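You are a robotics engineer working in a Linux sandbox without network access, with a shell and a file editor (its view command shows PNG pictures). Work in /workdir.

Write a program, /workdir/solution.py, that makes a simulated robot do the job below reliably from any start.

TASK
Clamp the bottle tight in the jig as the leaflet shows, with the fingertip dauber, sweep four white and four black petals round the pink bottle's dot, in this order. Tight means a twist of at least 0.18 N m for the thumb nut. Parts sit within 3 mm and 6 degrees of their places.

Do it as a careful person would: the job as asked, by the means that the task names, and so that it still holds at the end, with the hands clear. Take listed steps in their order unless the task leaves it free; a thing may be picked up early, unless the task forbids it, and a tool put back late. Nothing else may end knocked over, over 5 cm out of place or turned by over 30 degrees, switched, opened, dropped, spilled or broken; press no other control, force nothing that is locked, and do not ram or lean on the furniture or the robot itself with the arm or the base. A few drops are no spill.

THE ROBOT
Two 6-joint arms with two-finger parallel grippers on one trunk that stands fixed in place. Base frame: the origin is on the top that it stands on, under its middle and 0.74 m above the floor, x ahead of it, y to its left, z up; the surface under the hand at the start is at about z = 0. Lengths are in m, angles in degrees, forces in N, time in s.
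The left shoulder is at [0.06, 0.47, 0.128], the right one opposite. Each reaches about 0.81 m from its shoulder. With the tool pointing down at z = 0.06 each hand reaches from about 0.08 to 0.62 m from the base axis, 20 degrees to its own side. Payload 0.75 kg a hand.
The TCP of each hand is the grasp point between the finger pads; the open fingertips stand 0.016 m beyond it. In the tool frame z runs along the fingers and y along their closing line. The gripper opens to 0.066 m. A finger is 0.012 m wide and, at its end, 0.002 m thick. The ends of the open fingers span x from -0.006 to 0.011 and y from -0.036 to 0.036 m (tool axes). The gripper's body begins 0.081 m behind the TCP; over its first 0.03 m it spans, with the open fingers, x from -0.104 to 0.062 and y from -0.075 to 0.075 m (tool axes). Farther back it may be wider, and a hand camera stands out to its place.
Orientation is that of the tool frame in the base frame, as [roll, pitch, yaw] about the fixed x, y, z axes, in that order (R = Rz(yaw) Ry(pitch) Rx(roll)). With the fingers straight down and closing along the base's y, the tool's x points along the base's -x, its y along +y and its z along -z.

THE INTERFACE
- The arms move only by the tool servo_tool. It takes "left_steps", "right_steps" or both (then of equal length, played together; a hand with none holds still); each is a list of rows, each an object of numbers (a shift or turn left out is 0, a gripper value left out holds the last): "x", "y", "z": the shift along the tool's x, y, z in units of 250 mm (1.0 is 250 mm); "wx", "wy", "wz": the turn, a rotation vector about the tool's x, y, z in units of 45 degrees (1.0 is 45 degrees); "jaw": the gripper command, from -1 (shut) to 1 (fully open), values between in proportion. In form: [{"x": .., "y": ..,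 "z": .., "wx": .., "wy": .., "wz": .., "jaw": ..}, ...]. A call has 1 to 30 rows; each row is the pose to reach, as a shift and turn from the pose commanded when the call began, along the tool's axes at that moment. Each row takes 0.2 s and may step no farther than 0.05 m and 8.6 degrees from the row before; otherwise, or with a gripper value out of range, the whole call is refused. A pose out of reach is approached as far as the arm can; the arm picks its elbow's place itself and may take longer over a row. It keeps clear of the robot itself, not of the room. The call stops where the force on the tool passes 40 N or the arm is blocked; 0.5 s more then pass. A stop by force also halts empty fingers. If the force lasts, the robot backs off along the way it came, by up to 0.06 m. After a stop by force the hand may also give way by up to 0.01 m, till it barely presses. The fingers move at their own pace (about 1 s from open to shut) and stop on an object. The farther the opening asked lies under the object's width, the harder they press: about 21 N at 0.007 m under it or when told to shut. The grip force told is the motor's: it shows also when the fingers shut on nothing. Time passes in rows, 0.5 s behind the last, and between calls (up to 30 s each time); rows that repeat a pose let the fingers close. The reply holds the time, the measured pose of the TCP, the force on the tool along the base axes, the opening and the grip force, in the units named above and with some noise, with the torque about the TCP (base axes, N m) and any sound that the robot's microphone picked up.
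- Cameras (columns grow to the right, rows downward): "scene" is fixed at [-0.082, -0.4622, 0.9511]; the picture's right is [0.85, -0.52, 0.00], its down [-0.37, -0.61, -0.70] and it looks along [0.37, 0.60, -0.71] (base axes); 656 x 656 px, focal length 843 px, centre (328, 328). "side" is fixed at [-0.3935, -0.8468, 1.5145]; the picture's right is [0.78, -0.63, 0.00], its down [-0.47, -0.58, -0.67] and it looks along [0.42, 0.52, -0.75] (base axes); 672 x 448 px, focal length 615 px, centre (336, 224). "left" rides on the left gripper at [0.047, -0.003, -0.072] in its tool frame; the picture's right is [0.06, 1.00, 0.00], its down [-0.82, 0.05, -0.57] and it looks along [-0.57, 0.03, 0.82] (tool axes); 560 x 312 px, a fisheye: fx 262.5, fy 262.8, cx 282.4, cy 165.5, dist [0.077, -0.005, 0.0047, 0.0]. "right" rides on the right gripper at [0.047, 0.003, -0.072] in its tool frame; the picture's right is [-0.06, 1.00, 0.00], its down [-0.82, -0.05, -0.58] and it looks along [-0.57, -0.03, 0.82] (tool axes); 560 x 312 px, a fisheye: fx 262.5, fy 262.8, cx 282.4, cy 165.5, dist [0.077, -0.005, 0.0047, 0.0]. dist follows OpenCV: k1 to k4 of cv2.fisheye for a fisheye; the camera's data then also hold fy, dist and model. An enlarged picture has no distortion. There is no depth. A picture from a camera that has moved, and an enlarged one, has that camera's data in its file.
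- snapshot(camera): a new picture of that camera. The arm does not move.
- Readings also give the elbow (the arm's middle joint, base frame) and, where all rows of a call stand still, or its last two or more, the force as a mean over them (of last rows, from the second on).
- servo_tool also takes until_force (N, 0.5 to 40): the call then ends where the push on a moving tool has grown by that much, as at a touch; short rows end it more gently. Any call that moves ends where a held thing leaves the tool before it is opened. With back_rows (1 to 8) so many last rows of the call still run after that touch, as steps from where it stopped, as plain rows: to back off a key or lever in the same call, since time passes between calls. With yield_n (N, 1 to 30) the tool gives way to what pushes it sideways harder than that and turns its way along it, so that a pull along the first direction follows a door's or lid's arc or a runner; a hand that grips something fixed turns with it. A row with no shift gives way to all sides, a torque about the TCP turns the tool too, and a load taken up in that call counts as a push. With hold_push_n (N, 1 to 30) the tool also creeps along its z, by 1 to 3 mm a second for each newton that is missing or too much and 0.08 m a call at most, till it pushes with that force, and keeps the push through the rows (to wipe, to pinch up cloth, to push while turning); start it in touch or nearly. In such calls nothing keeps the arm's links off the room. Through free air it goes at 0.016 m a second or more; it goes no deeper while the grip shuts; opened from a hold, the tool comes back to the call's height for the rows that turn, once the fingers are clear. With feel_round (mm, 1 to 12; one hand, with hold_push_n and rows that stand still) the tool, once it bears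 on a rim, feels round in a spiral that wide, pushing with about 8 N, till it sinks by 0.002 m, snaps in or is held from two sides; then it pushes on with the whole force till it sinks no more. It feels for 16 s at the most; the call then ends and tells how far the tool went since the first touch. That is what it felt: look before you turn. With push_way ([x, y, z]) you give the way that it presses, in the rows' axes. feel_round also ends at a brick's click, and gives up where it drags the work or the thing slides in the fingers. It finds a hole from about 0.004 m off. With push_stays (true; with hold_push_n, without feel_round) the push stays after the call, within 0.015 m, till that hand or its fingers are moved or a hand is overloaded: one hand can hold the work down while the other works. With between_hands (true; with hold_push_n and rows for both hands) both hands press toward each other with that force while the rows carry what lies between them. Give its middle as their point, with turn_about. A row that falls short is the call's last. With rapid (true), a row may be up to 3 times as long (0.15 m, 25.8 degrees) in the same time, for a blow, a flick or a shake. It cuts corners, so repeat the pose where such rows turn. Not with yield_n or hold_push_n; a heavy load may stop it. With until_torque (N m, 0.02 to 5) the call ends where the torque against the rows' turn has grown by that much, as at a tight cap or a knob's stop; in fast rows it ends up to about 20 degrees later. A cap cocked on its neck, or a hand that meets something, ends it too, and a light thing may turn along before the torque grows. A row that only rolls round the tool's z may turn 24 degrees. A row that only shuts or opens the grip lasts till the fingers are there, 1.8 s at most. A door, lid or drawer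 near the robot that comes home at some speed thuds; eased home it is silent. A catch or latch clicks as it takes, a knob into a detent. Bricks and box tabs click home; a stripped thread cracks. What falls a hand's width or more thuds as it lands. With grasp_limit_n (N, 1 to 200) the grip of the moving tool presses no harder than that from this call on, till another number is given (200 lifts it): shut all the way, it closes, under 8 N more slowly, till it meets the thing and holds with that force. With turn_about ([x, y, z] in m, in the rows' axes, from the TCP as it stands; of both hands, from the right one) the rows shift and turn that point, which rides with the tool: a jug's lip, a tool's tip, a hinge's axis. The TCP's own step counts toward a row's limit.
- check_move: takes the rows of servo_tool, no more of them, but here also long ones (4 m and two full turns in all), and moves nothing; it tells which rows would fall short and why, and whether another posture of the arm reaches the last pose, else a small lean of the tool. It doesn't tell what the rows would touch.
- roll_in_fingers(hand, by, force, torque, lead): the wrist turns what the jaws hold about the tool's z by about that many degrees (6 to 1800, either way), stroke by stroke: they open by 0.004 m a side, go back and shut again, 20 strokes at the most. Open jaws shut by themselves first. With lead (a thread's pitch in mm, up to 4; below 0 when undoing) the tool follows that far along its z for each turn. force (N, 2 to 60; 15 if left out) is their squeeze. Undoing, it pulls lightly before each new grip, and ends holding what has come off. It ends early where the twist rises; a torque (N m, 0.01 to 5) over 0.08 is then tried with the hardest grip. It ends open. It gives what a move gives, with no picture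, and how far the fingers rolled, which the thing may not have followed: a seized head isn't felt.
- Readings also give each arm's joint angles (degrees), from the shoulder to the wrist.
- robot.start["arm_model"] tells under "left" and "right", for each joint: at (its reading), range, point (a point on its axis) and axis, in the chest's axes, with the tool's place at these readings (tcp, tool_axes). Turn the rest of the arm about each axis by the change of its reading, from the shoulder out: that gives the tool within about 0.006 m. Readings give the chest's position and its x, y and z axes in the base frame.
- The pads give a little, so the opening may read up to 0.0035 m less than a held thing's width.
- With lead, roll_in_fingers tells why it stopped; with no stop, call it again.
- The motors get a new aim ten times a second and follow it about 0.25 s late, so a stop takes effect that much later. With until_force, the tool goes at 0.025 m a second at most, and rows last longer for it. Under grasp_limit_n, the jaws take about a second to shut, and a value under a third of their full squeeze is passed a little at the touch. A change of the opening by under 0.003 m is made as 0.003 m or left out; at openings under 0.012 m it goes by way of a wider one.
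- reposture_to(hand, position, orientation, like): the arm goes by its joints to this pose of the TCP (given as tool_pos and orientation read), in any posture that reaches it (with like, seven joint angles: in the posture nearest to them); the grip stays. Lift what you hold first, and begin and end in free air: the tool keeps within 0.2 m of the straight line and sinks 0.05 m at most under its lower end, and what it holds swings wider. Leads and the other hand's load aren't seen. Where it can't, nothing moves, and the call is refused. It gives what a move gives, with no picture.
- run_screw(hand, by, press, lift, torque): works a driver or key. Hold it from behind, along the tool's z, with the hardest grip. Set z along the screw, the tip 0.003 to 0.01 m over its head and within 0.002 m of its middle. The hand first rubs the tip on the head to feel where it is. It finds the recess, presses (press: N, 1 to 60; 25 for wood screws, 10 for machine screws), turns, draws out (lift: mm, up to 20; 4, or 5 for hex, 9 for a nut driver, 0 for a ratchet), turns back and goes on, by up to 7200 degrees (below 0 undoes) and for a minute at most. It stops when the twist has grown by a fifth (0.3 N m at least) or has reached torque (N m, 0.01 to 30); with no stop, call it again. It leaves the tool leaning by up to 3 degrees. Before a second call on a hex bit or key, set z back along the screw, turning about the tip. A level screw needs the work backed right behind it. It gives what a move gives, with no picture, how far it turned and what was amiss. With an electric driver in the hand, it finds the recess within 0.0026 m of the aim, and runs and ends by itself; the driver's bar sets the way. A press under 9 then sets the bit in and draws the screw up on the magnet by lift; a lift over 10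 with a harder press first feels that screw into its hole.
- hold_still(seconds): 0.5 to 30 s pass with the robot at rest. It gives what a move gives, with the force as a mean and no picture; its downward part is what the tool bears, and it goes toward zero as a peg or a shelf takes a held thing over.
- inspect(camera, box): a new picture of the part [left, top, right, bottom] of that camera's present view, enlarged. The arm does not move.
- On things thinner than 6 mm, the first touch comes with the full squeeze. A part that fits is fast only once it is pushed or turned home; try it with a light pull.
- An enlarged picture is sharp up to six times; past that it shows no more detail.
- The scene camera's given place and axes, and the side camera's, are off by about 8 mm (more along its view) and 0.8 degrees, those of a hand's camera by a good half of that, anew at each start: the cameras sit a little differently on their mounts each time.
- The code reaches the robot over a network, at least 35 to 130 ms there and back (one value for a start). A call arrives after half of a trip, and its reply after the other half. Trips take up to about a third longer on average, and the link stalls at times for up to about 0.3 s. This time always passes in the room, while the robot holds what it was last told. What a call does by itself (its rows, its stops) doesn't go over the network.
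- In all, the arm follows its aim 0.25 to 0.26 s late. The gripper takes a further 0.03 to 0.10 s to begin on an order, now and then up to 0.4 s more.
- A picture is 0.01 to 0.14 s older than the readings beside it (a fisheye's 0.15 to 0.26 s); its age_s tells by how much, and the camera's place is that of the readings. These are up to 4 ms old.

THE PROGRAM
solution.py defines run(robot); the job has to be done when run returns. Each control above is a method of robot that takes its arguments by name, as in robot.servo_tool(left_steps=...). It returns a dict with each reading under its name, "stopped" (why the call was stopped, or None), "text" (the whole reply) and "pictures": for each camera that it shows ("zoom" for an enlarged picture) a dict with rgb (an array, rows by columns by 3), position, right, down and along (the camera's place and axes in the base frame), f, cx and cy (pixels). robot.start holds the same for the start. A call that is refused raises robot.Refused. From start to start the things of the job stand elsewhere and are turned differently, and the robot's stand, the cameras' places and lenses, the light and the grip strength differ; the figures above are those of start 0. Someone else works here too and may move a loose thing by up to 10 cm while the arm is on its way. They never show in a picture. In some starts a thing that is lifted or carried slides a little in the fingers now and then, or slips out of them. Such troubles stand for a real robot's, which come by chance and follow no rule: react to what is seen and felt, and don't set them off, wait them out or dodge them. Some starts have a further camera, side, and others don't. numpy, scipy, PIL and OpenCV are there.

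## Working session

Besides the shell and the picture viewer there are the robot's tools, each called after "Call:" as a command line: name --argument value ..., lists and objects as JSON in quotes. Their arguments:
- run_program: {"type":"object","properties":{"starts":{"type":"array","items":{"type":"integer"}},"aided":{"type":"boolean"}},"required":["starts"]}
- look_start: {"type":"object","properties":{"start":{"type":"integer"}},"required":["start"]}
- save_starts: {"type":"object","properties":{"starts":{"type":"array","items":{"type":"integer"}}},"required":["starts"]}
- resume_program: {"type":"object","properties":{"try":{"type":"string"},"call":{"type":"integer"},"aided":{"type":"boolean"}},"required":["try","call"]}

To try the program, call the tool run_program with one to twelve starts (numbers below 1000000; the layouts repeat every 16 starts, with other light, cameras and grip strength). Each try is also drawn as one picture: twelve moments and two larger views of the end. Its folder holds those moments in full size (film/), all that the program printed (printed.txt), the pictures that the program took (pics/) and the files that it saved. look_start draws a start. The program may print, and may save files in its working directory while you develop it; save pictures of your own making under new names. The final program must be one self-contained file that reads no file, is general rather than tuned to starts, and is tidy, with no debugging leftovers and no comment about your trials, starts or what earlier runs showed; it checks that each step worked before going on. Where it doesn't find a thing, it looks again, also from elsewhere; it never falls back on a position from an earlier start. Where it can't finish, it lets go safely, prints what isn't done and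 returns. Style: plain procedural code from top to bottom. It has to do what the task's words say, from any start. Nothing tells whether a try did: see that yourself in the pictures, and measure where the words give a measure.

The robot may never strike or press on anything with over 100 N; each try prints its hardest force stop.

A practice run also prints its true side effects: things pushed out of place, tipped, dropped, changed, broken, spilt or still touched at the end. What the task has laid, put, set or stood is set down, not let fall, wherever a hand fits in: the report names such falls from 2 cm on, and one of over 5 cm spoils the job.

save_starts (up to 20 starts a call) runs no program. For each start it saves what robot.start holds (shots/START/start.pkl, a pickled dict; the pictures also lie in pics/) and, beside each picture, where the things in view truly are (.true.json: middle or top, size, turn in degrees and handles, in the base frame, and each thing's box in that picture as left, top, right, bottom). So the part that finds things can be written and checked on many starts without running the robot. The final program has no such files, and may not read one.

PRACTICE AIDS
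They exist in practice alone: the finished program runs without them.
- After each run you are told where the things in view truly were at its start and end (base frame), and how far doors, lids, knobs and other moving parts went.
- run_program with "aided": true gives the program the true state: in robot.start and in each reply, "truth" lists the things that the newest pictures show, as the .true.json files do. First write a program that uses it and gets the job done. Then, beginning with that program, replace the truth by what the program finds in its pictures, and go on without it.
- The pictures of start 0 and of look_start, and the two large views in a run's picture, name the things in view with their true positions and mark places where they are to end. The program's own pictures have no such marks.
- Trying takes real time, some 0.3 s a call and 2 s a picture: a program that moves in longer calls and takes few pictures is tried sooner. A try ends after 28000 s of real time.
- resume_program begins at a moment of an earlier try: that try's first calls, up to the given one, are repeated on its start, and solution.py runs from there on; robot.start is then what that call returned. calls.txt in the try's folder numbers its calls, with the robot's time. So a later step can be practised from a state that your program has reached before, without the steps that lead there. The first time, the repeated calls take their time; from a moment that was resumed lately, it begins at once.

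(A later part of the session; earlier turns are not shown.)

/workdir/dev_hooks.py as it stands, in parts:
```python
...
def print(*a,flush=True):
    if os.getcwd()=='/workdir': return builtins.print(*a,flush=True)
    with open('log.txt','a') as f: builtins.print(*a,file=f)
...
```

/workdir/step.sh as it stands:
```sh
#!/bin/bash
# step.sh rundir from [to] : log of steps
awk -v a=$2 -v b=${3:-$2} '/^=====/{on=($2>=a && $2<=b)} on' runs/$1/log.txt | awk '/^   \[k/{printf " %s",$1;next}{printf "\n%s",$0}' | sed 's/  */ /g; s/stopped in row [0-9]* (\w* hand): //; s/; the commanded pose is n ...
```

```bash
cd /workdir; python3 -c "import matplotlib; print(matplotlib.__version__)"; cat > /tmp/tr.py <<'E'
import numpy as np,glob,sys
for f in sorted(glob.glob('runs/%s_start*/trace.txt'%sys.argv[1]),key=lambda s:int(s.split('start')[1].split('/')[0])):
    d=np.loadtxt(f)
    if d.ndim<2: continue
    idx=list(np.flatnonzero(d[:,0]==0))+[len(d)]
    print(f)
    for a,b in zip(idx,idx[1:]):
        e=d[a:b]
        print('  n%3d z %5.1f->%5.1f'%(b-a,e[0,3],e[-1,14]),' z/Fz last:',' '.join('%.1f/%.0f'%(r[14],r[13]) for r in e[-7:]),' | Fz all pct',np.percentile(e[:,13],[10,50,90]).round(0),'tilt %.1f'%np.abs(e[-1,4:7]).max())
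E
python3 /tmp/tr.py 042
```

```text
runs/042_start0/trace.txt
  n 25 z  19.3->  1.3  z/Fz last: 5.2/4 3.3/4 1.7/4 1.6/7 1.3/11 1.3/14 1.3/16  | Fz all pct [ 1.  3. 10.] tilt 0.8
  n 23 z  20.1->  0.9  z/Fz last: 8.8/3 6.2/3 4.6/4 2.5/3 1.0/4 1.0/8 0.9/12  | Fz all pct [2. 3. 4.] tilt 0.4
  n 10 z  19.2-> 26.2  z/Fz last: 27.4/-3 30.2/-4 30.2/-0 28.3/-3 28.4/-1 26.7/2 26.2/-1  | Fz all pct [-4. -2. -0.] tilt 0.3
  n 16 z  17.8->  1.5  z/Fz last: 7.0/2 6.5/4 5.1/4 3.6/3 1.7/3 1.4/10 1.5/12  | Fz all pct [-1.  2.  7.] tilt 0.4
  n 21 z  19.9->  1.6  z/Fz last: 8.8/3 7.9/2 5.5/4 3.5/4 1.9/6 1.7/9 1.6/19  | Fz all pct [1. 3. 6.] tilt 0.2
  n 69 z 111.3->  0.3  z/Fz last: 6.9/4 4.6/4 2.2/5 0.7/6 0.5/11 0.4/14 0.3/14  | Fz all pct [2. 3. 4.] tilt 1.0
  n 44 z  38.1->  1.5  z/Fz last: 8.1/3 6.0/4 4.0/4 2.4/5 1.6/10 1.5/15 1.5/18  | Fz all pct [-2.  3.  4.] tilt 0.6
  n 20 z  15.8->  0.2  z/Fz last: 5.9/2 3.8/3 3.0/3 1.4/3 0.3/5 0.2/13 0.2/16  | Fz all pct [-2.  3.  6.] tilt 0.3
  n 24 z  18.2-> -2.6  z/Fz last: 3.2/14 3.1/16 2.1/18 1.6/18 0.3/18 -1.2/18 -2.6/19  | Fz all pct [ 2.  2. 18.] tilt 1.3
  n 48 z  35.0-> 17.8  z/Fz last: 18.0/4 18.0/5 18.0/7 17.9/8 17.9/9 17.8/10 17.8/10  | Fz all pct [1. 3. 8.] tilt 0.1
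  n 62 z  35.2-> 15.5  z/Fz last: 15.5/11 15.6/8 15.6/12 15.6/11 15.6/11 15.5/10 15.5/12  | Fz all pct [ 1.  3. 10.] tilt 0.2
  n 71 z  35.5-> -2.7  z/Fz last: 9.5/17 7.1/17 5.2/17 3.5/18 1.9/16 -0.1/17 -2.7/16  | Fz all pct [ 0.  4. 16.] tilt 1.1
runs/042_start1/trace.txt
  n 25 z  19.1->  0.6  z/Fz last: 6.2/5 3.9/5 1.7/5 1.2/8 0.6/13 0.6/15 0.6/17  | Fz all pct [-0.  1. 11.] tilt 0.6
  n 22 z  18.8->  0.6  z/Fz last: 8.0/2 6.7/3 5.1/4 3.2/4 0.9/4 0.6/11 0.6/14  | Fz all pct [1. 3. 4.] tilt 0.2
  n  8 z  18.4->  2.0  z/Fz last: 9.6/2 9.6/-0 9.6/2 9.6/1 2.1/0 1.9/-2 2.0/1  | Fz all pct [-1.  1.  2.] tilt 0.1
  n 19 z  20.4-> -3.0  z/Fz last: 2.9/12 2.8/17 2.3/18 1.7/20 0.3/21 -0.7/20 -3.0/21  | Fz all pct [ 2.  4. 21.] tilt 0.5
  n 69 z 110.5-> -0.6  z/Fz last: 6.2/4 4.0/4 1.9/4 0.2/6 -0.5/11 -0.5/13 -0.6/18  | Fz all pct [2. 3. 4.] tilt 0.6
  n 34 z  38.4-> -2.6  z/Fz last: 1.5/7 0.9/13 0.9/17 0.4/20 -0.2/21 -1.6/22 -2.6/22  | Fz all pct [ 2.  3. 19.] tilt 0.6
  n 26 z  18.5-> -2.9  z/Fz last: 1.3/6 1.3/11 0.9/16 0.5/18 -0.2/19 -1.8/20 -2.9/19  | Fz all pct [-1.  3. 18.] tilt 0.7
  n 20 z  18.0-> -0.1  z/Fz last: 5.6/3 2.6/4 1.8/4 1.3/8 0.1/11 0.0/15 -0.1/18  | Fz all pct [ 2.  4. 12.] tilt 0.6
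  n 48 z  37.5->  0.0  z/Fz last: 0.8/4 0.1/7 0.0/8 0.0/9 0.0/9 0.0/8 0.0/6  | Fz all pct [2. 3. 7.] tilt 1.0
runs/042_start2/trace.txt
  n 40 z  17.3->  0.3  z/Fz last: 6.3/5 4.7/4 4.1/4 2.2/6 0.5/9 0.5/10 0.3/14  | Fz all pct [-0.  2.  5.] tilt 0.4
  n 22 z  20.3->  1.6  z/Fz last: 8.0/1 6.0/3 4.5/3 3.1/4 1.8/7 1.8/12 1.6/15  | Fz all pct [ 1.  3. 10.] tilt 0.2
  n 19 z  20.2-> 11.5  z/Fz last: 13.0/3 13.0/2 13.0/5 12.6/-2 11.7/-0 11.6/4 11.5/3  | Fz all pct [-2.  0.  5.] tilt 0.2
  n 12 z  20.3->  4.4  z/Fz last: 7.3/-1 6.3/-1 4.4/-1 4.4/-1 4.5/-0 4.4/5 4.4/6  | Fz all pct [-1.  0.  4.] tilt 0.4
  n 21 z  19.9->  1.6  z/Fz last: 7.5/3 6.5/4 4.5/5 2.4/4 1.9/11 1.6/16 1.6/22  | Fz all pct [ 1.  3. 11.] tilt 0.4
  n 30 z 112.5-> 83.9  z/Fz last: 86.8/3 84.9/4 84.5/12 84.3/15 84.1/17 84.0/19 83.9/22  | Fz all pct [ 2.  3. 15.] tilt 1.1
  n 54 z 112.7-> 83.3  z/Fz last: 83.2/16 83.2/19 83.2/19 83.3/17 83.3/20 83.3/20 83.3/24  | Fz all pct [-2.  3. 19.] tilt 1.1
  n 82 z 112.9->  0.6  z/Fz last: 8.7/5 7.1/4 4.5/4 3.0/5 0.8/6 0.6/10 0.6/15  | Fz all pct [1. 3. 4.] tilt 0.8
  n 23 z  36.4->  0.6  z/Fz last: 8.8/3 6.9/4 4.3/4 2.4/4 1.0/6 0.6/11 0.6/16  | Fz all pct [2. 3. 6.] tilt 0.4
  n 30 z  19.2->  0.3  z/Fz last: 6.7/3 4.8/3 2.9/3 1.2/4 0.4/10 0.3/15 0.3/19  | Fz all pct [-2.  3.  5.] tilt 0.3
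  n 18 z  15.0-> -0.3  z/Fz last: 6.3/3 5.2/4 2.5/4 1.0/3 -0.3/8 -0.3/14 -0.3/15  | Fz all pct [ 1.  3. 10.] tilt 0.4
  n 52 z  37.7->  0.3  z/Fz last: 5.9/4 4.7/4 2.9/4 0.8/3 0.4/8 0.3/8 0.3/9  | Fz all pct [0. 2. 4.] tilt 0.2
runs/042_start3/trace.txt
  n 10 z  17.6-> 19.2  z/Fz last: 18.3/-0 18.6/-2 18.6/-0 18.7/-3 18.9/-1 19.0/-2 19.2/-1  | Fz all pct [-2. -2. -0.] tilt 0.1
  n 19 z  19.7->  0.7  z/Fz last: 8.4/3 6.0/3 5.1/4 2.5/3 1.0/3 0.9/9 0.7/12  | Fz all pct [-0.  2.  5.] tilt 0.2
  n 22 z  18.5->  0.8  z/Fz last: 7.7/3 4.8/3 3.2/3 1.6/3 0.8/6 0.7/9 0.8/12  | Fz all pct [3. 3. 6.] tilt 0.3
  n 15 z  12.2-> -2.4  z/Fz last: 6.7/4 4.6/3 2.6/2 0.8/3 -0.4/5 -1.1/5 -2.4/8  | Fz all pct [2. 3. 5.] tilt 0.5
  n 14 z  20.9->  1.7  z/Fz last: 11.8/3 8.5/2 6.1/1 4.2/2 2.0/2 2.0/1 1.7/4  | Fz all pct [-2.  2.  3.] tilt 0.1
  n 23 z  18.2-> -2.8  z/Fz last: 1.9/3 1.2/8 1.0/15 0.8/20 0.3/20 -1.1/21 -2.8/22  | Fz all pct [ 1.  3. 20.] tilt 0.6
  n 70 z 113.0-> -2.1  z/Fz last: 3.9/4 1.2/5 -0.7/5 -1.1/14 -1.1/17 -1.0/19 -2.1/22  | Fz all pct [2. 3. 5.] tilt 0.1
  n 28 z  38.8->  0.3  z/Fz last: 7.8/5 6.0/5 3.8/5 1.9/5 0.5/9 0.4/15 0.3/18  | Fz all pct [2. 4. 6.] tilt 0.4
  n 36 z  40.2->  0.2  z/Fz last: 7.1/4 4.8/4 3.0/4 1.3/5 0.3/12 0.2/16 0.2/18  | Fz all pct [-1.  3.  5.] tilt 0.2
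  n 31 z  38.0-> -0.6  z/Fz last: 6.6/9 3.6/7 2.4/8 0.4/8 -0.5/14 -0.5/16 -0.6/20  | Fz all pct [2. 3. 9.] tilt 0.7
  n 32 z  38.8->  0.1  z/Fz last: 7.0/4 4.8/6 2.7/4 0.8/7 0.2/14 0.1/18 0.1/19  | Fz all pct [0. 3. 7.] tilt 0.5
  n 28 z  38.0->  4.2  z/Fz last: 9.9/22 8.4/22 6.9/21 5.8/21 5.0/22 4.5/22 4.2/22  | Fz all pct [ 1.  4. 22.] tilt 1.2
  n 41 z  38.4->  0.1  z/Fz last: 7.7/5 6.2/5 4.4/5 1.8/5 0.4/7 0.2/14 0.1/16  | Fz all pct [-1.  2.  5.] tilt 0.2
  n 27 z  17.3->  0.7  z/Fz last: 7.5/3 6.2/3 4.3/4 2.8/4 0.7/7 0.7/13 0.7/15  | Fz all pct [-2.  2.  5.] tilt 0.2
  n 11 z  16.2->  0.8  z/Fz last: 4.7/2 3.3/2 1.9/1 1.3/2 0.8/6 0.8/9 0.8/13  | Fz all pct [1. 2. 9.] tilt 0.4
  n 53 z  37.0->  0.4  z/Fz last: 5.2/2 3.9/2 2.9/4 1.1/3 0.6/8 0.3/8 0.4/12  | Fz all pct [-1.  2.  3.] tilt 0.3
runs/042_start4/trace.txt
  n 34 z  18.5->  0.7  z/Fz last: 8.1/5 7.0/4 4.8/4 2.8/5 0.8/8 0.8/10 0.7/13  | Fz all pct [-1.  2.  5.] tilt 0.3
  n 22 z  18.8->  0.1  z/Fz last: 5.0/4 3.5/4 1.4/6 1.1/9 0.1/11 0.1/15 0.1/20  | Fz all pct [ 0.  3. 11.] tilt 0.4
  n 18 z  20.2->  1.1  z/Fz last: 9.5/-0 9.5/-0 4.4/3 3.1/2 1.4/2 1.2/6 1.1/9  | Fz all pct [-2.  2.  4.] tilt 0.1
  n 19 z  19.6->  1.3  z/Fz last: 6.3/4 3.9/4 1.9/4 1.5/11 1.4/17 1.4/22 1.3/24  | Fz all pct [ 2.  4. 18.] tilt 0.2
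  n 38 z 113.2-> 84.8  z/Fz last: 86.2/3 84.8/6 84.7/15 84.7/17 84.7/20 84.8/21 84.8/22  | Fz all pct [ 0.  3. 16.] tilt 1.0
  n 38 z 113.8-> 84.8  z/Fz last: 88.5/4 85.8/4 84.6/6 84.7/13 84.7/15 84.7/18 84.8/21  | Fz all pct [-2.  3.  8.] tilt 0.9
  n 34 z 112.3-> 84.7  z/Fz last: 88.1/4 86.4/4 84.8/3 84.6/13 84.6/16 84.6/19 84.7/21  | Fz all pct [-1.  2. 10.] tilt 0.4
  n 84 z 112.3-> -0.1  z/Fz last: 7.9/4 5.5/5 4.3/4 1.5/5 0.0/10 0.0/13 -0.1/18  | Fz all pct [0. 3. 4.] tilt 0.3
  n 27 z  38.2->  7.7  z/Fz last: 12.4/5 10.1/7 9.3/10 9.2/14 8.8/18 8.3/21 7.7/26  | Fz all pct [ 1.  4. 17.] tilt 0.5
  n 37 z  38.3->  0.5  z/Fz last: 9.1/4 7.2/4 5.0/3 3.2/3 0.7/5 0.5/14 0.5/16  | Fz all pct [-1.  3.  4.] tilt 0.3
  n 27 z  16.7->  0.2  z/Fz last: 7.0/4 5.0/2 3.2/3 1.3/4 0.3/10 0.3/15 0.2/19  | Fz all pct [-0.  2.  7.] tilt 0.2
  n 24 z  17.6->  0.2  z/Fz last: 4.0/6 2.3/6 1.9/12 1.8/16 1.3/19 0.2/19 0.2/23  | Fz all pct [-1.  5. 18.] tilt 1.1
  n  9 z  36.7-> 36.5  z/Fz last: 36.2/1 36.0/-2 36.0/0 36.0/0 36.1/-2 36.3/0 36.5/2  | Fz all pct [-2.  0.  1.] tilt 0.1
  n 48 z  35.5-> 16.2  z/Fz last: 16.2/6 16.3/6 16.2/7 16.2/5 16.2/6 16.2/5 16.2/5  | Fz all pct [1. 3. 6.] tilt 0.2
  n 66 z  34.0-> -0.1  z/Fz last: 6.6/4 5.2/5 3.3/5 0.9/6 0.1/8 -0.1/14 -0.1/14  | Fz all pct [ 0.  4. 10.] tilt 0.5
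runs/042_start5/trace.txt
  n 13 z  16.4-> 22.0  z/Fz last: 18.7/-3 18.9/-1 21.6/-2 21.6/-1 21.6/-2 21.7/-1 22.0/-2  | Fz all pct [-3. -2. -1.] tilt 0.4
  n 21 z  18.4->  0.5  z/Fz last: 8.5/3 6.8/3 5.6/3 3.9/4 0.6/5 0.6/6 0.5/10  | Fz all pct [-0.  2.  5.] tilt 0.1
  n 27 z  19.3->  0.0  z/Fz last: 5.8/3 4.6/4 3.5/5 2.0/7 0.1/9 0.1/13 0.0/16  | Fz all pct [1. 2. 8.] tilt 0.2
  n 12 z  18.9-> 24.8  z/Fz last: 33.5/1 32.5/-3 32.7/-3 31.1/-2 31.0/-1 30.9/4 24.8/2  | Fz all pct [-4. -2.  2.] tilt 0.1
  n 19 z  20.1->  2.0  z/Fz last: 6.2/4 5.0/4 2.3/8 2.2/7 2.1/10 2.0/12 2.0/12  | Fz all pct [ 0.  2. 10.] tilt 0.8
  n 20 z  17.3->  1.2  z/Fz last: 8.9/3 6.8/6 4.6/5 2.4/6 1.4/10 1.2/14 1.2/22  | Fz all pct [-0.  3. 11.] tilt 0.1
  n 67 z 113.0->  0.6  z/Fz last: 6.8/4 4.2/4 2.7/5 0.9/5 0.4/14 0.6/18 0.6/24  | Fz all pct [2. 3. 5.] tilt 0.7
  n 29 z  37.5->  1.0  z/Fz last: 7.4/4 5.6/4 3.6/3 1.7/4 1.2/10 1.0/14 1.0/18  | Fz all pct [3. 4. 6.] tilt 0.2
  n 23 z  15.5->  0.8  z/Fz last: 6.0/3 4.7/4 3.4/4 1.7/4 0.9/12 0.8/17 0.8/19  | Fz all pct [ 0.  3. 10.] tilt 0.2
  n 21 z  15.8->  2.3  z/Fz last: 6.8/4 5.1/3 2.3/7 2.3/13 2.3/14 2.3/16 2.3/20  | Fz all pct [ 0.  3. 14.] tilt 0.2
  n 51 z  35.2-> -0.1  z/Fz last: 8.2/4 4.7/3 3.1/4 0.6/4 0.1/8 -0.2/8 -0.1/10  | Fz all pct [1. 3. 4.] tilt 0.6
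runs/042_start7/trace.txt
  n 31 z  19.7->  0.8  z/Fz last: 7.1/3 5.7/3 4.8/4 2.8/4 0.9/7 1.0/8 0.8/12  | Fz all pct [-0.  2.  6.] tilt 0.2
  n 19 z  19.0->  0.5  z/Fz last: 8.2/4 5.7/4 3.9/4 1.2/4 0.7/11 0.5/14 0.5/17  | Fz all pct [ 2.  3. 11.] tilt 0.3
  n 15 z  19.3-> 26.9  z/Fz last: 25.4/-1 26.3/0 26.3/-3 26.3/-3 26.3/-2 26.4/-3 26.9/-3  | Fz all pct [-3. -3.  0.] tilt 0.1
  n 22 z  19.0->  1.3  z/Fz last: 2.5/2 2.5/1 1.7/2 1.5/8 1.2/10 1.2/10 1.3/12  | Fz all pct [-1.  1.  9.] tilt 0.8
  n 22 z  19.2->  1.5  z/Fz last: 8.7/2 6.8/4 5.0/4 3.3/4 1.8/8 1.6/15 1.5/17  | Fz all pct [0. 2. 7.] tilt 0.1
  n 41 z 112.3-> 83.4  z/Fz last: 84.4/16 84.2/17 83.9/20 83.8/20 83.7/20 83.6/20 83.4/23  | Fz all pct [ 0.  2. 20.] tilt 1.2
  n 24 z 112.5-> 83.8  z/Fz last: 85.3/9 85.1/11 85.0/13 84.8/18 84.6/18 84.2/21 83.8/22  | Fz all pct [ 2.  3. 18.] tilt 1.1
  n 83 z 112.1-> -0.2  z/Fz last: 0.1/17 -0.1/18 -0.3/18 -0.3/16 -0.3/19 -0.2/22 -0.2/20  | Fz all pct [ 1.  3. 15.] tilt 1.3
  n 29 z  39.6->  0.2  z/Fz last: 9.6/3 7.0/2 4.5/4 3.4/3 0.2/5 0.1/9 0.2/16  | Fz all pct [2. 3. 4.] tilt 0.4
  n 33 z  19.1->  0.7  z/Fz last: 6.7/4 5.4/3 4.5/3 2.2/3 0.8/7 0.8/12 0.7/18  | Fz all pct [-2.  2.  4.] tilt 0.2
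  n 22 z  18.0->  0.4  z/Fz last: 5.9/2 4.6/3 2.8/4 1.7/4 0.5/7 0.4/13 0.4/16  | Fz all pct [-3.  1.  6.] tilt 0.3
  n 58 z  37.9-> 16.6  z/Fz last: 16.6/8 16.6/6 16.6/6 16.6/7 16.6/9 16.6/9 16.6/11  | Fz all pct [2. 3. 8.] tilt 0.2
  n 48 z  37.4-> 16.3  z/Fz last: 16.4/6 16.4/4 16.4/4 16.4/8 16.4/5 16.4/8 16.3/8  | Fz all pct [-1.  3.  7.] tilt 0.3
  n 39 z  35.7->  0.5  z/Fz last: 6.8/2 6.3/5 4.5/3 1.9/4 0.7/7 0.7/12 0.5/12  | Fz all pct [1. 3. 5.] tilt 0.3
runs/042_start9/trace.txt
  n 33 z  18.9->  0.5  z/Fz last: 7.2/2 5.6/3 3.5/3 1.9/3 0.5/6 0.5/12 0.5/13  | Fz all pct [-0.  2.  6.] tilt 0.2
  n 20 z  18.0->  0.1  z/Fz last: 6.8/5 4.0/5 3.0/4 0.5/4 0.1/12 0.1/15 0.1/18  | Fz all pct [ 1.  3. 12.] tilt 0.2
  n 24 z  18.1->  1.1  z/Fz last: 5.0/3 3.2/4 1.7/8 1.5/10 1.2/10 1.1/14 1.1/16  | Fz all pct [-0.  2. 10.] tilt 0.3
  n 18 z  20.8->  2.1  z/Fz last: 6.8/3 4.4/4 2.5/6 2.4/14 2.4/17 2.3/21 2.1/26  | Fz all pct [ 2.  4. 18.] tilt 0.1
  n 68 z 112.1-> -0.9  z/Fz last: 8.1/3 6.3/4 3.0/3 1.6/4 -0.7/3 -0.9/10 -0.9/17  | Fz all pct [2. 3. 4.] tilt 0.4
  n 24 z  37.4-> 10.1  z/Fz last: 12.6/3 11.1/3 10.8/12 10.8/14 10.6/16 10.5/22 10.1/24  | Fz all pct [ 2.  3. 16.] tilt 0.3
  n 32 z  39.0->  0.6  z/Fz last: 8.6/2 7.2/3 5.1/4 2.9/3 0.8/6 0.6/11 0.6/13  | Fz all pct [0. 3. 4.] tilt 0.3
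  n 18 z  17.6->  0.2  z/Fz last: 5.5/2 4.6/4 3.1/4 1.2/4 0.4/10 0.3/14 0.2/18  | Fz all pct [ 1.  2. 11.] tilt 0.6
  n 20 z  17.2->  0.0  z/Fz last: 7.4/4 5.6/3 4.9/4 2.3/4 0.0/6 0.0/12 0.0/14  | Fz all pct [1. 2. 7.] tilt 0.4
  n 41 z  36.9->  0.4  z/Fz last: 9.0/5 6.6/4 4.4/4 2.1/4 0.7/6 0.7/8 0.4/10  | Fz all pct [2. 4. 4.] tilt 0.1
runs/042_start10/trace.txt
  n 12 z  16.9-> 18.6  z/Fz last: 17.6/-4 17.8/-2 17.7/-2 17.8/-2 17.9/-2 17.9/-0 18.6/-1  | Fz all pct [-3. -2. -1.] tilt 0.2
  n  6 z  18.0-> 17.8  z/Fz last: 17.9/1 17.8/1 17.7/-2 17.7/-0 17.7/2 17.8/1  | Fz all pct [-1.  1.  2.] tilt 0.2
  n 24 z  18.9->  0.6  z/Fz last: 3.6/3 1.5/3 1.1/8 1.1/10 0.7/14 0.7/17 0.6/19  | Fz all pct [ 1.  3. 13.] tilt 0.3
  n 18 z  20.0-> 21.6  z/Fz last: 22.9/0 22.7/1 22.4/1 22.3/2 21.8/1 21.7/1 21.6/1  | Fz all pct [-3. -1.  1.] tilt 0.4
  n 15 z  19.0->  0.9  z/Fz last: 6.3/2 5.6/3 4.6/4 3.6/5 1.3/6 1.1/10 0.9/13  | Fz all pct [-0.  2.  8.] tilt 0.6
  n 14 z  17.6-> 26.0  z/Fz last: 23.7/-4 24.0/-3 25.7/-3 25.7/-0 27.0/-4 26.5/-0 26.0/2  | Fz all pct [-4. -2. -0.] tilt 0.1
  n 22 z  18.3->  1.6  z/Fz last: 6.3/2 4.5/2 2.5/3 2.3/2 1.6/8 1.6/11 1.6/12  | Fz all pct [-0.  2.  8.] tilt 0.2
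  n 19 z  19.2-> -1.2  z/Fz last: 3.9/4 1.7/4 1.3/8 0.9/18 0.7/22 -0.1/22 -1.2/23  | Fz all pct [ 3.  4. 22.] tilt 0.4
  n 63 z 112.5->  0.7  z/Fz last: 8.2/5 5.5/5 3.7/5 1.7/5 1.0/13 1.0/18 0.7/20  | Fz all pct [3. 4. 5.] tilt 0.6
  n 24 z  37.2->  8.7  z/Fz last: 10.8/6 10.5/10 10.4/16 10.2/19 10.0/21 9.8/22 8.7/23  | Fz all pct [ 1.  3. 20.] tilt 0.1
  n 35 z  39.8->  8.6  z/Fz last: 11.7/3 10.6/7 10.5/12 10.4/17 10.3/19 9.9/21 8.6/22  | Fz all pct [-0.  3. 15.] tilt 0.5
  n 16 z  38.5-> 40.1  z/Fz last: 41.1/-0 40.9/0 41.0/1 40.9/1 40.9/0 40.8/1 40.1/1  | Fz all pct [-1.  0.  1.] tilt 0.1
  n 32 z  39.6->  9.5  z/Fz last: 13.3/3 11.0/4 10.5/9 10.4/14 10.3/18 10.2/20 9.5/22  | Fz all pct [ 1.  3. 13.] tilt 0.2
  n 26 z  39.0-> 10.0  z/Fz last: 12.6/4 11.2/3 10.7/10 10.7/13 10.3/17 10.2/21 10.0/23  | Fz all pct [-0.  3. 15.] tilt 0.5
  n 34 z  39.2->  6.9  z/Fz last: 10.2/7 10.0/10 10.0/15 9.9/20 9.2/21 8.2/22 6.9/23  | Fz all pct [ 0.  3. 18.] tilt 0.7
  n  8 z  38.6-> 39.3  z/Fz last: 39.7/0 39.7/-1 40.0/-3 40.0/-0 39.7/1 39.4/2 39.3/1  | Fz all pct [-3. -0.  2.] tilt 0.4
  n 27 z  37.1-> 10.2  z/Fz last: 13.4/4 11.3/4 10.8/6 10.5/12 10.6/18 10.4/20 10.2/22  | Fz all pct [ 0.  3. 14.] tilt 0.5
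  n 23 z  37.5->  7.0  z/Fz last: 10.5/6 10.5/14 10.3/17 10.3/20 9.4/22 8.5/21 7.0/22  | Fz all pct [ 3.  4. 21.] tilt 0.6
  n 33 z  38.0->  0.4  z/Fz last: 7.0/4 4.5/4 2.7/3 1.1/5 0.7/12 0.4/16 0.4/15  | Fz all pct [0. 3. 5.] tilt 0.4
  n 18 z  18.9->  0.6  z/Fz last: 6.6/2 5.3/4 2.9/3 1.6/3 0.7/12 0.6/14 0.6/16  | Fz all pct [ 2.  3. 13.] tilt 0.3
  n 26 z  14.8->  0.5  z/Fz last: 7.4/4 5.2/2 4.4/4 2.8/4 0.7/6 0.6/12 0.5/16  | Fz all pct [0. 2. 5.] tilt 0.5
  n 53 z  36.6-> 16.5  z/Fz last: 16.5/5 16.5/4 16.5/6 16.5/6 16.5/5 16.5/9 16.5/8  | Fz all pct [1. 3. 6.] tilt 0.3
  n 49 z  36.1-> 15.9  z/Fz last: 16.2/8 16.0/10 15.9/11 15.9/8 15.9/10 15.9/10 15.9/10  | Fz all pct [1. 3. 9.] tilt 0.2
  n 51 z  37.3->  0.7  z/Fz last: 5.8/3 4.7/3 1.6/2 1.1/9 0.8/12 0.8/11 0.7/13  | Fz all pct [-1.  2.  4.] tilt 0.6
runs/042_start12/trace.txt
  n 25 z  20.3->  0.9  z/Fz last: 8.2/3 7.1/3 6.5/3 2.9/3 1.3/3 1.0/9 0.9/14  | Fz all pct [1. 2. 3.] tilt 0.1
  n 18 z  15.7->  0.3  z/Fz last: 4.8/5 3.2/5 2.2/7 1.4/8 0.2/11 0.2/14 0.3/16  | Fz all pct [ 0.  2. 12.] tilt 0.4
  n 18 z  18.6->  1.3  z/Fz last: 6.5/3 4.2/0 3.6/2 2.9/2 1.5/3 1.3/7 1.3/9  | Fz all pct [-1.  0.  4.] tilt 0.4
  n 22 z  17.4->  1.1  z/Fz last: 7.9/3 5.9/4 3.8/3 2.8/4 1.2/8 0.9/17 1.1/22  | Fz all pct [1. 3. 8.] tilt 0.2
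  n 68 z 111.5->  0.0  z/Fz last: 6.5/4 4.7/4 2.3/4 0.7/5 0.2/14 0.1/15 0.0/19  | Fz all pct [2. 3. 6.] tilt 0.7
  n 30 z  38.6->  0.7  z/Fz last: 7.7/4 5.2/3 3.7/3 1.6/3 1.0/6 0.8/13 0.7/16  | Fz all pct [1. 3. 4.] tilt 0.4
  n 21 z  17.0->  0.8  z/Fz last: 7.4/5 6.3/3 5.4/3 3.4/3 0.9/7 0.8/13 0.8/16  | Fz all pct [0. 2. 7.] tilt 0.4
  n 17 z  18.4->  0.3  z/Fz last: 6.6/3 4.3/4 3.3/4 1.0/4 0.3/10 0.3/14 0.3/16  | Fz all pct [ 2.  3. 12.] tilt 0.2
  n 43 z  37.1->  0.5  z/Fz last: 6.9/3 4.7/3 2.5/4 2.0/4 0.5/8 0.5/10 0.5/14  | Fz all pct [1. 3. 4.] tilt 0.5
runs/042_start13/trace.txt
  n 24 z  20.7->  1.4  z/Fz last: 7.8/3 7.3/3 4.6/4 3.1/4 1.4/7 1.5/11 1.4/13  | Fz all pct [1. 2. 6.] tilt 0.3
  n 20 z  19.1->  0.2  z/Fz last: 7.9/4 6.8/3 4.2/3 1.6/4 0.4/3 0.3/10 0.2/12  | Fz all pct [2. 3. 5.] tilt 0.1
  n  9 z  18.3-> 17.4  z/Fz last: 17.7/-4 18.0/-2 17.6/1 17.1/-2 17.3/1 17.3/1 17.4/-2  | Fz all pct [-3. -2.  1.] tilt 0.3
  n 17 z  19.1->  2.1  z/Fz last: 5.3/3 4.9/4 2.3/3 2.2/8 2.2/8 2.1/10 2.1/13  | Fz all pct [-1.  2.  9.] tilt 0.4
  n 19 z  19.2->  0.6  z/Fz last: 8.2/3 6.8/5 4.5/5 2.7/4 0.9/8 0.6/14 0.6/20  | Fz all pct [0. 3. 9.] tilt 0.2
  n 24 z 111.9-> 84.4  z/Fz last: 86.6/3 85.3/2 84.2/9 84.3/12 84.4/14 84.4/17 84.4/17  | Fz all pct [ 2.  2. 14.] tilt 1.3
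  n 40 z 111.7-> 84.2  z/Fz last: 88.8/3 86.0/2 84.1/6 84.1/13 84.1/16 84.1/17 84.2/19  | Fz all pct [-2.  1.  6.] tilt 0.5
  n 69 z 111.7-> -0.1  z/Fz last: 5.5/3 4.7/3 3.0/4 0.7/4 -0.1/9 -0.2/16 -0.1/21  | Fz all pct [2. 3. 4.] tilt 0.5
  n 27 z  38.5->  0.6  z/Fz last: 6.9/3 4.8/3 3.5/4 1.2/4 0.7/12 0.6/14 0.6/17  | Fz all pct [3. 3. 7.] tilt 0.5
  n 17 z  19.1->  1.1  z/Fz last: 7.4/4 6.3/3 5.2/3 3.2/3 1.1/6 1.0/13 1.1/17  | Fz all pct [2. 3. 9.] tilt 0.1
  n 32 z  16.1->  0.2  z/Fz last: 6.8/1 6.4/4 4.4/4 2.7/4 0.3/9 0.3/11 0.2/16  | Fz all pct [-1.  1.  4.] tilt 0.4
  n 49 z  35.9->  0.5  z/Fz last: 7.8/4 5.5/4 3.1/3 1.7/3 0.7/5 0.6/7 0.5/11  | Fz all pct [2. 3. 4.] tilt 0.1
runs/042_start14/trace.txt
  n 31 z  17.8->  0.1  z/Fz last: 7.0/3 5.3/3 4.2/3 2.4/3 0.4/3 0.2/6 0.1/14  | Fz all pct [0. 1. 3.] tilt 0.4
  n 29 z  16.9-> -0.7  z/Fz last: 5.5/3 3.9/3 2.4/3 1.3/6 -0.7/9 -0.7/14 -0.7/19  | Fz all pct [-1.  2.  9.] tilt 0.2
  n 11 z  20.6->  1.8  z/Fz last: 6.5/-0 5.5/2 3.8/2 3.7/2 1.8/6 1.8/8 1.8/8  | Fz all pct [1. 2. 8.] tilt 0.1
  n 16 z  17.6->  0.7  z/Fz last: 8.0/4 6.1/3 3.4/4 1.5/3 1.1/10 0.9/18 0.7/26  | Fz all pct [ 1.  3. 14.] tilt 0.3
  n 67 z 110.2->  0.1  z/Fz last: 7.0/4 4.0/4 2.3/5 1.0/4 0.0/10 0.0/16 0.1/20  | Fz all pct [2. 3. 5.] tilt 1.0
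  n 27 z  38.0->  1.4  z/Fz last: 7.8/3 6.1/3 5.3/4 2.6/2 1.8/7 1.5/13 1.4/16  | Fz all pct [2. 3. 5.] tilt 0.4
  n 29 z  18.6->  0.3  z/Fz last: 6.5/-0 5.3/4 3.3/2 2.2/3 0.4/13 0.4/16 0.3/19  | Fz all pct [-0.  2.  6.] tilt 0.3
  n 23 z  16.2->  0.5  z/Fz last: 6.3/1 4.2/2 3.7/4 1.6/4 0.6/11 0.5/16 0.5/17  | Fz all pct [1. 2. 9.] tilt 0.2
  n 49 z  34.5->  0.6  z/Fz last: 4.1/4 2.5/4 1.2/5 0.7/8 0.7/9 0.6/10 0.6/11  | Fz all pct [1. 3. 5.] tilt 0.9Traceback (most recent call last):
  File "<string>", line 1, in <module>
    import matplotlib; print(matplotlib.__version__)
    ^^^^^^^^^^^^^^^^^
ModuleNotFoundError: No module named 'matplotlib'
```

```bash
cd /workdir; grep "=====" runs/042_start10/log.txt | head -20; ./step.sh 042_start10 13 | head -60; cat tools/ed.py
```

```text
===== 1 calibrate_on_jig attempt 0 call 1 t 0.0
===== 2 look_round  attempt 0 call 24 t 56.7
===== 3 go_home attempt 0 call 34 t 73.4
===== 4 calibrate_on_jig attempt 0 call 35 t 78.4
===== 5 look_round  attempt 0 call 60 t 137.7
===== 6 find_loose    attempt 0 call 80 t 168.6
===== 7 fit_part saddle (0, -105, 6.0) 12 attempt 0 call 80 t 168.6
===== 8 fit_part saddle (0, -15, 6.0) 12 attempt 0 call 163 t 273.6
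===== 9 fit_part end stop (0, -154, 6.0) 12 attempt 0 call 238 t 350.5
===== 10 fit_part end stop (0, 154, 6.0) 12 attempt 0 call 317 t 434.4
===== 11 fit_part neck rest (0, 90, 18.0) 105 attempt 0 call 359 t 483.6
===== 12 fit_bottle attempt 0 call 446 t 569.1
===== 13 fit_part clamp bar (0, 90, 92) 31 attempt 0 call 510 t 679.4
===== 14 fit_part clamp bar (0, 90, 92) 31 attempt 1 call 668 t 836.0
===== 15 fit_part clamp bar (0, 90, 92) 31 attempt 2 call 796 t 947.6
===== 16 fit_part thumb nut (-36, 90, 113) 10 attempt 0 call 894 t 1051.3
===== 17 fasten  attempt 0 call 939 t 1105.0
===== 18 fit_part thumb nut (36, 90, 113) 10 attempt 0 call 1025 t 1221.5
===== 19 fasten  attempt 0 call 1078 t 1282.1
===== 20 fasten  attempt 0 call 1165 t 1397.9

===== 13 fit_part clamp bar (0, 90, 92) 31 attempt 0 call 510 t 679.4
grasp [180.67 461.6 139.05] 16.9 0 (1, 30, 0)
way with 2 vias; gaps [20. 20. 20. 7.42]
clamp bar match 0.98 of 172 [ 0.16 0.82 0.16 -0.01 0.14 0.01] [k093]
clamp bar match 1.00 of 170 [ 0.2 0.05 0.27 -0.02 -0.01 -0.01] [k094]
settled [ 0.07 -0.25 0.82 0.21 0.31 0.33]
closed 18.9 25.1
load match 1.00 of 149 [ 0.09 -0.34 -0.17 -0.25 0.13 -0.02] [k095]
load match 0.99 of 149 [-0.09 -0. 0.33 0.08 1.05 -0.03] [k096]
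load match 1.00 of 149 [-0.04 0.01 0.04 0.03 0.11 -0.05] [k097]
fetched 9.027353354427605 [ 0.49 -0.01 -0.87] [-8.94 0.05 17.05]
way with 2 vias; gaps [13.15 20. 20. 20. ]
load match 1.00 of 150 [-0.26 0.04 1.6 0.25 2.41 -0.1 ] [k098]
jig match 0.99 of 98 [-0.23 0.28 -0.16 -0.07 -0.06 0.03] [k099]
load match 0.99 of 150 [-0.09 0.01 0.1 0.02 -0.1 0.03] [k100]
jig match 0.96 of 108 [ 0.23 -0.06 -0.18 0.12 -0.02 -0.01] [k101]
eased 24 [-0.87 0.84 8.73 0.29 0.06 -0.05]
pushed [-0.76 0.78 7.82 0.2 0.07 0.01]
load match 0.98 of 138 [ 1.46 -0.01 -2.21 -0.37 -0.19 -0.06] [k102]
jig match 0.99 of 137 [-0.06 -0.13 0.25 -0.04 0.02 -0.01] [k103]
seen [-0.42 0.85 10.24 -0.2 0.24 -0.12]
load match 0.99 of 148 [-0.04 0.02 0.07 0.17 -0.31 -0.05] [k104]
jig match 0.98 of 101 [ 0.13 -0.2 0.08 -0.01 0.03 -0.03] [k105]
load match 1.00 of 149 [-0. -0.01 -0.03 0.06 0.08 0.01] [k106]
jig match 0.98 of 103 [-0.12 0.2 -0.18 0.04 -0.04 -0. ] [k107]
eased 35 [-0.99 0.86 8.56 0.58 0.62 0.23]
pushed [-0.99 0.88 8.66 0.58 0.62 0.33]
load match 0.96 of 140 [ 0.98 -0.04 -1.67 -0.07 0.27 0.33] [k108]
jig match 0.98 of 135 [ 0.01 -0.08 0.16 -0.1 -0.02 0.07] [k109]
seen [-0.75 1.01 10.41 0.6 0.38 -0.11]
load match 0.99 of 149 [-0.07 0.01 0.11 0.12 -0.45 -0.15] [k110]
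jig match 1.00 of 99 [ 0.07 0.14 0.22 0.05 0.06 -0.03] [k111]
load match 1.00 of 149 [-0. -0.01 -0.04 0.03 0.03 -0. ] [k112]
jig match 0.98 of 99 [-0.04 0.01 -0.15 -0.02 -0.01 0.01] [k113]
eased 16 [-0.07 0.42 40.12 0.2 0.05 -0.04]
load match 0.99 of 149 [-0. -0. -0. 0.04 0.09 0.02] [k114]
jig match 0.98 of 104 [ 0.01 -0.1 -0.02 -0.01 -0.02 0.01] [k115]
seen [-0.08 0.53 40.13 0.24 -0.02 -0.06]
load match 0.97 of 149 [-0. -0.01 -0.04 0.08 -0.01 0.04] [k116]
jig match 0.98 of 103 [ 0.27 -0.04 -0.17 0.1 0.02 -0.09] [k117]
load match 0.97 of 149 [ 0. -0.01 0.03 0.08 -0.05 0.03] [k118]
jig match 0.97 of 104 [-0.22 -0.04 -0.11 -0.07 -0.08 0.08] [k119]
eased 32 [-0.7 0.79 9.54 0.3 0.17 0.08]
pushed [-0.7 0.79 9.54 0.3 0.16 -0.02]
load match 0.99 of 143 [ 0.52 0.02 -0.89 -0.18 -0.25 -0.11] [k120]
jig match 0.98 of 135 [-0.09 -0.04 0.15 0.05 0.07 -0.01] [k121]
seen [-0.65 0.79 10.43 0.13 0.34 0.03]
Trouble: the clamp bar does not go into its place
load match 1.00 of 150 [-0.06 0.05 0.12 -0.08 0.83 0.34] [k122]
load match 0.99 of 151 [ 0.09 -0.06 -0.18 0.27 0.16 0.13] [k123]

class Ed:
    def __init__(s,p): s.p='/workdir/src/'+p;s.s=open(s.p).read()
    def rep(s,a,b,new):
        i=s.s.index(a);s.s=s.s[:i]+new+(s.s[s.s.index(b,i+1):] if b else '');s.save()
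    def sub(s,a,b):
        assert s.s.count(a)==1,(s.s.count(a),a)
        s.s=s.s.replace(a,b);s.save()
    def add(s,t): s.s+=t;s.save()
    def save(s): open(s.p,'w').write(s.s)
```

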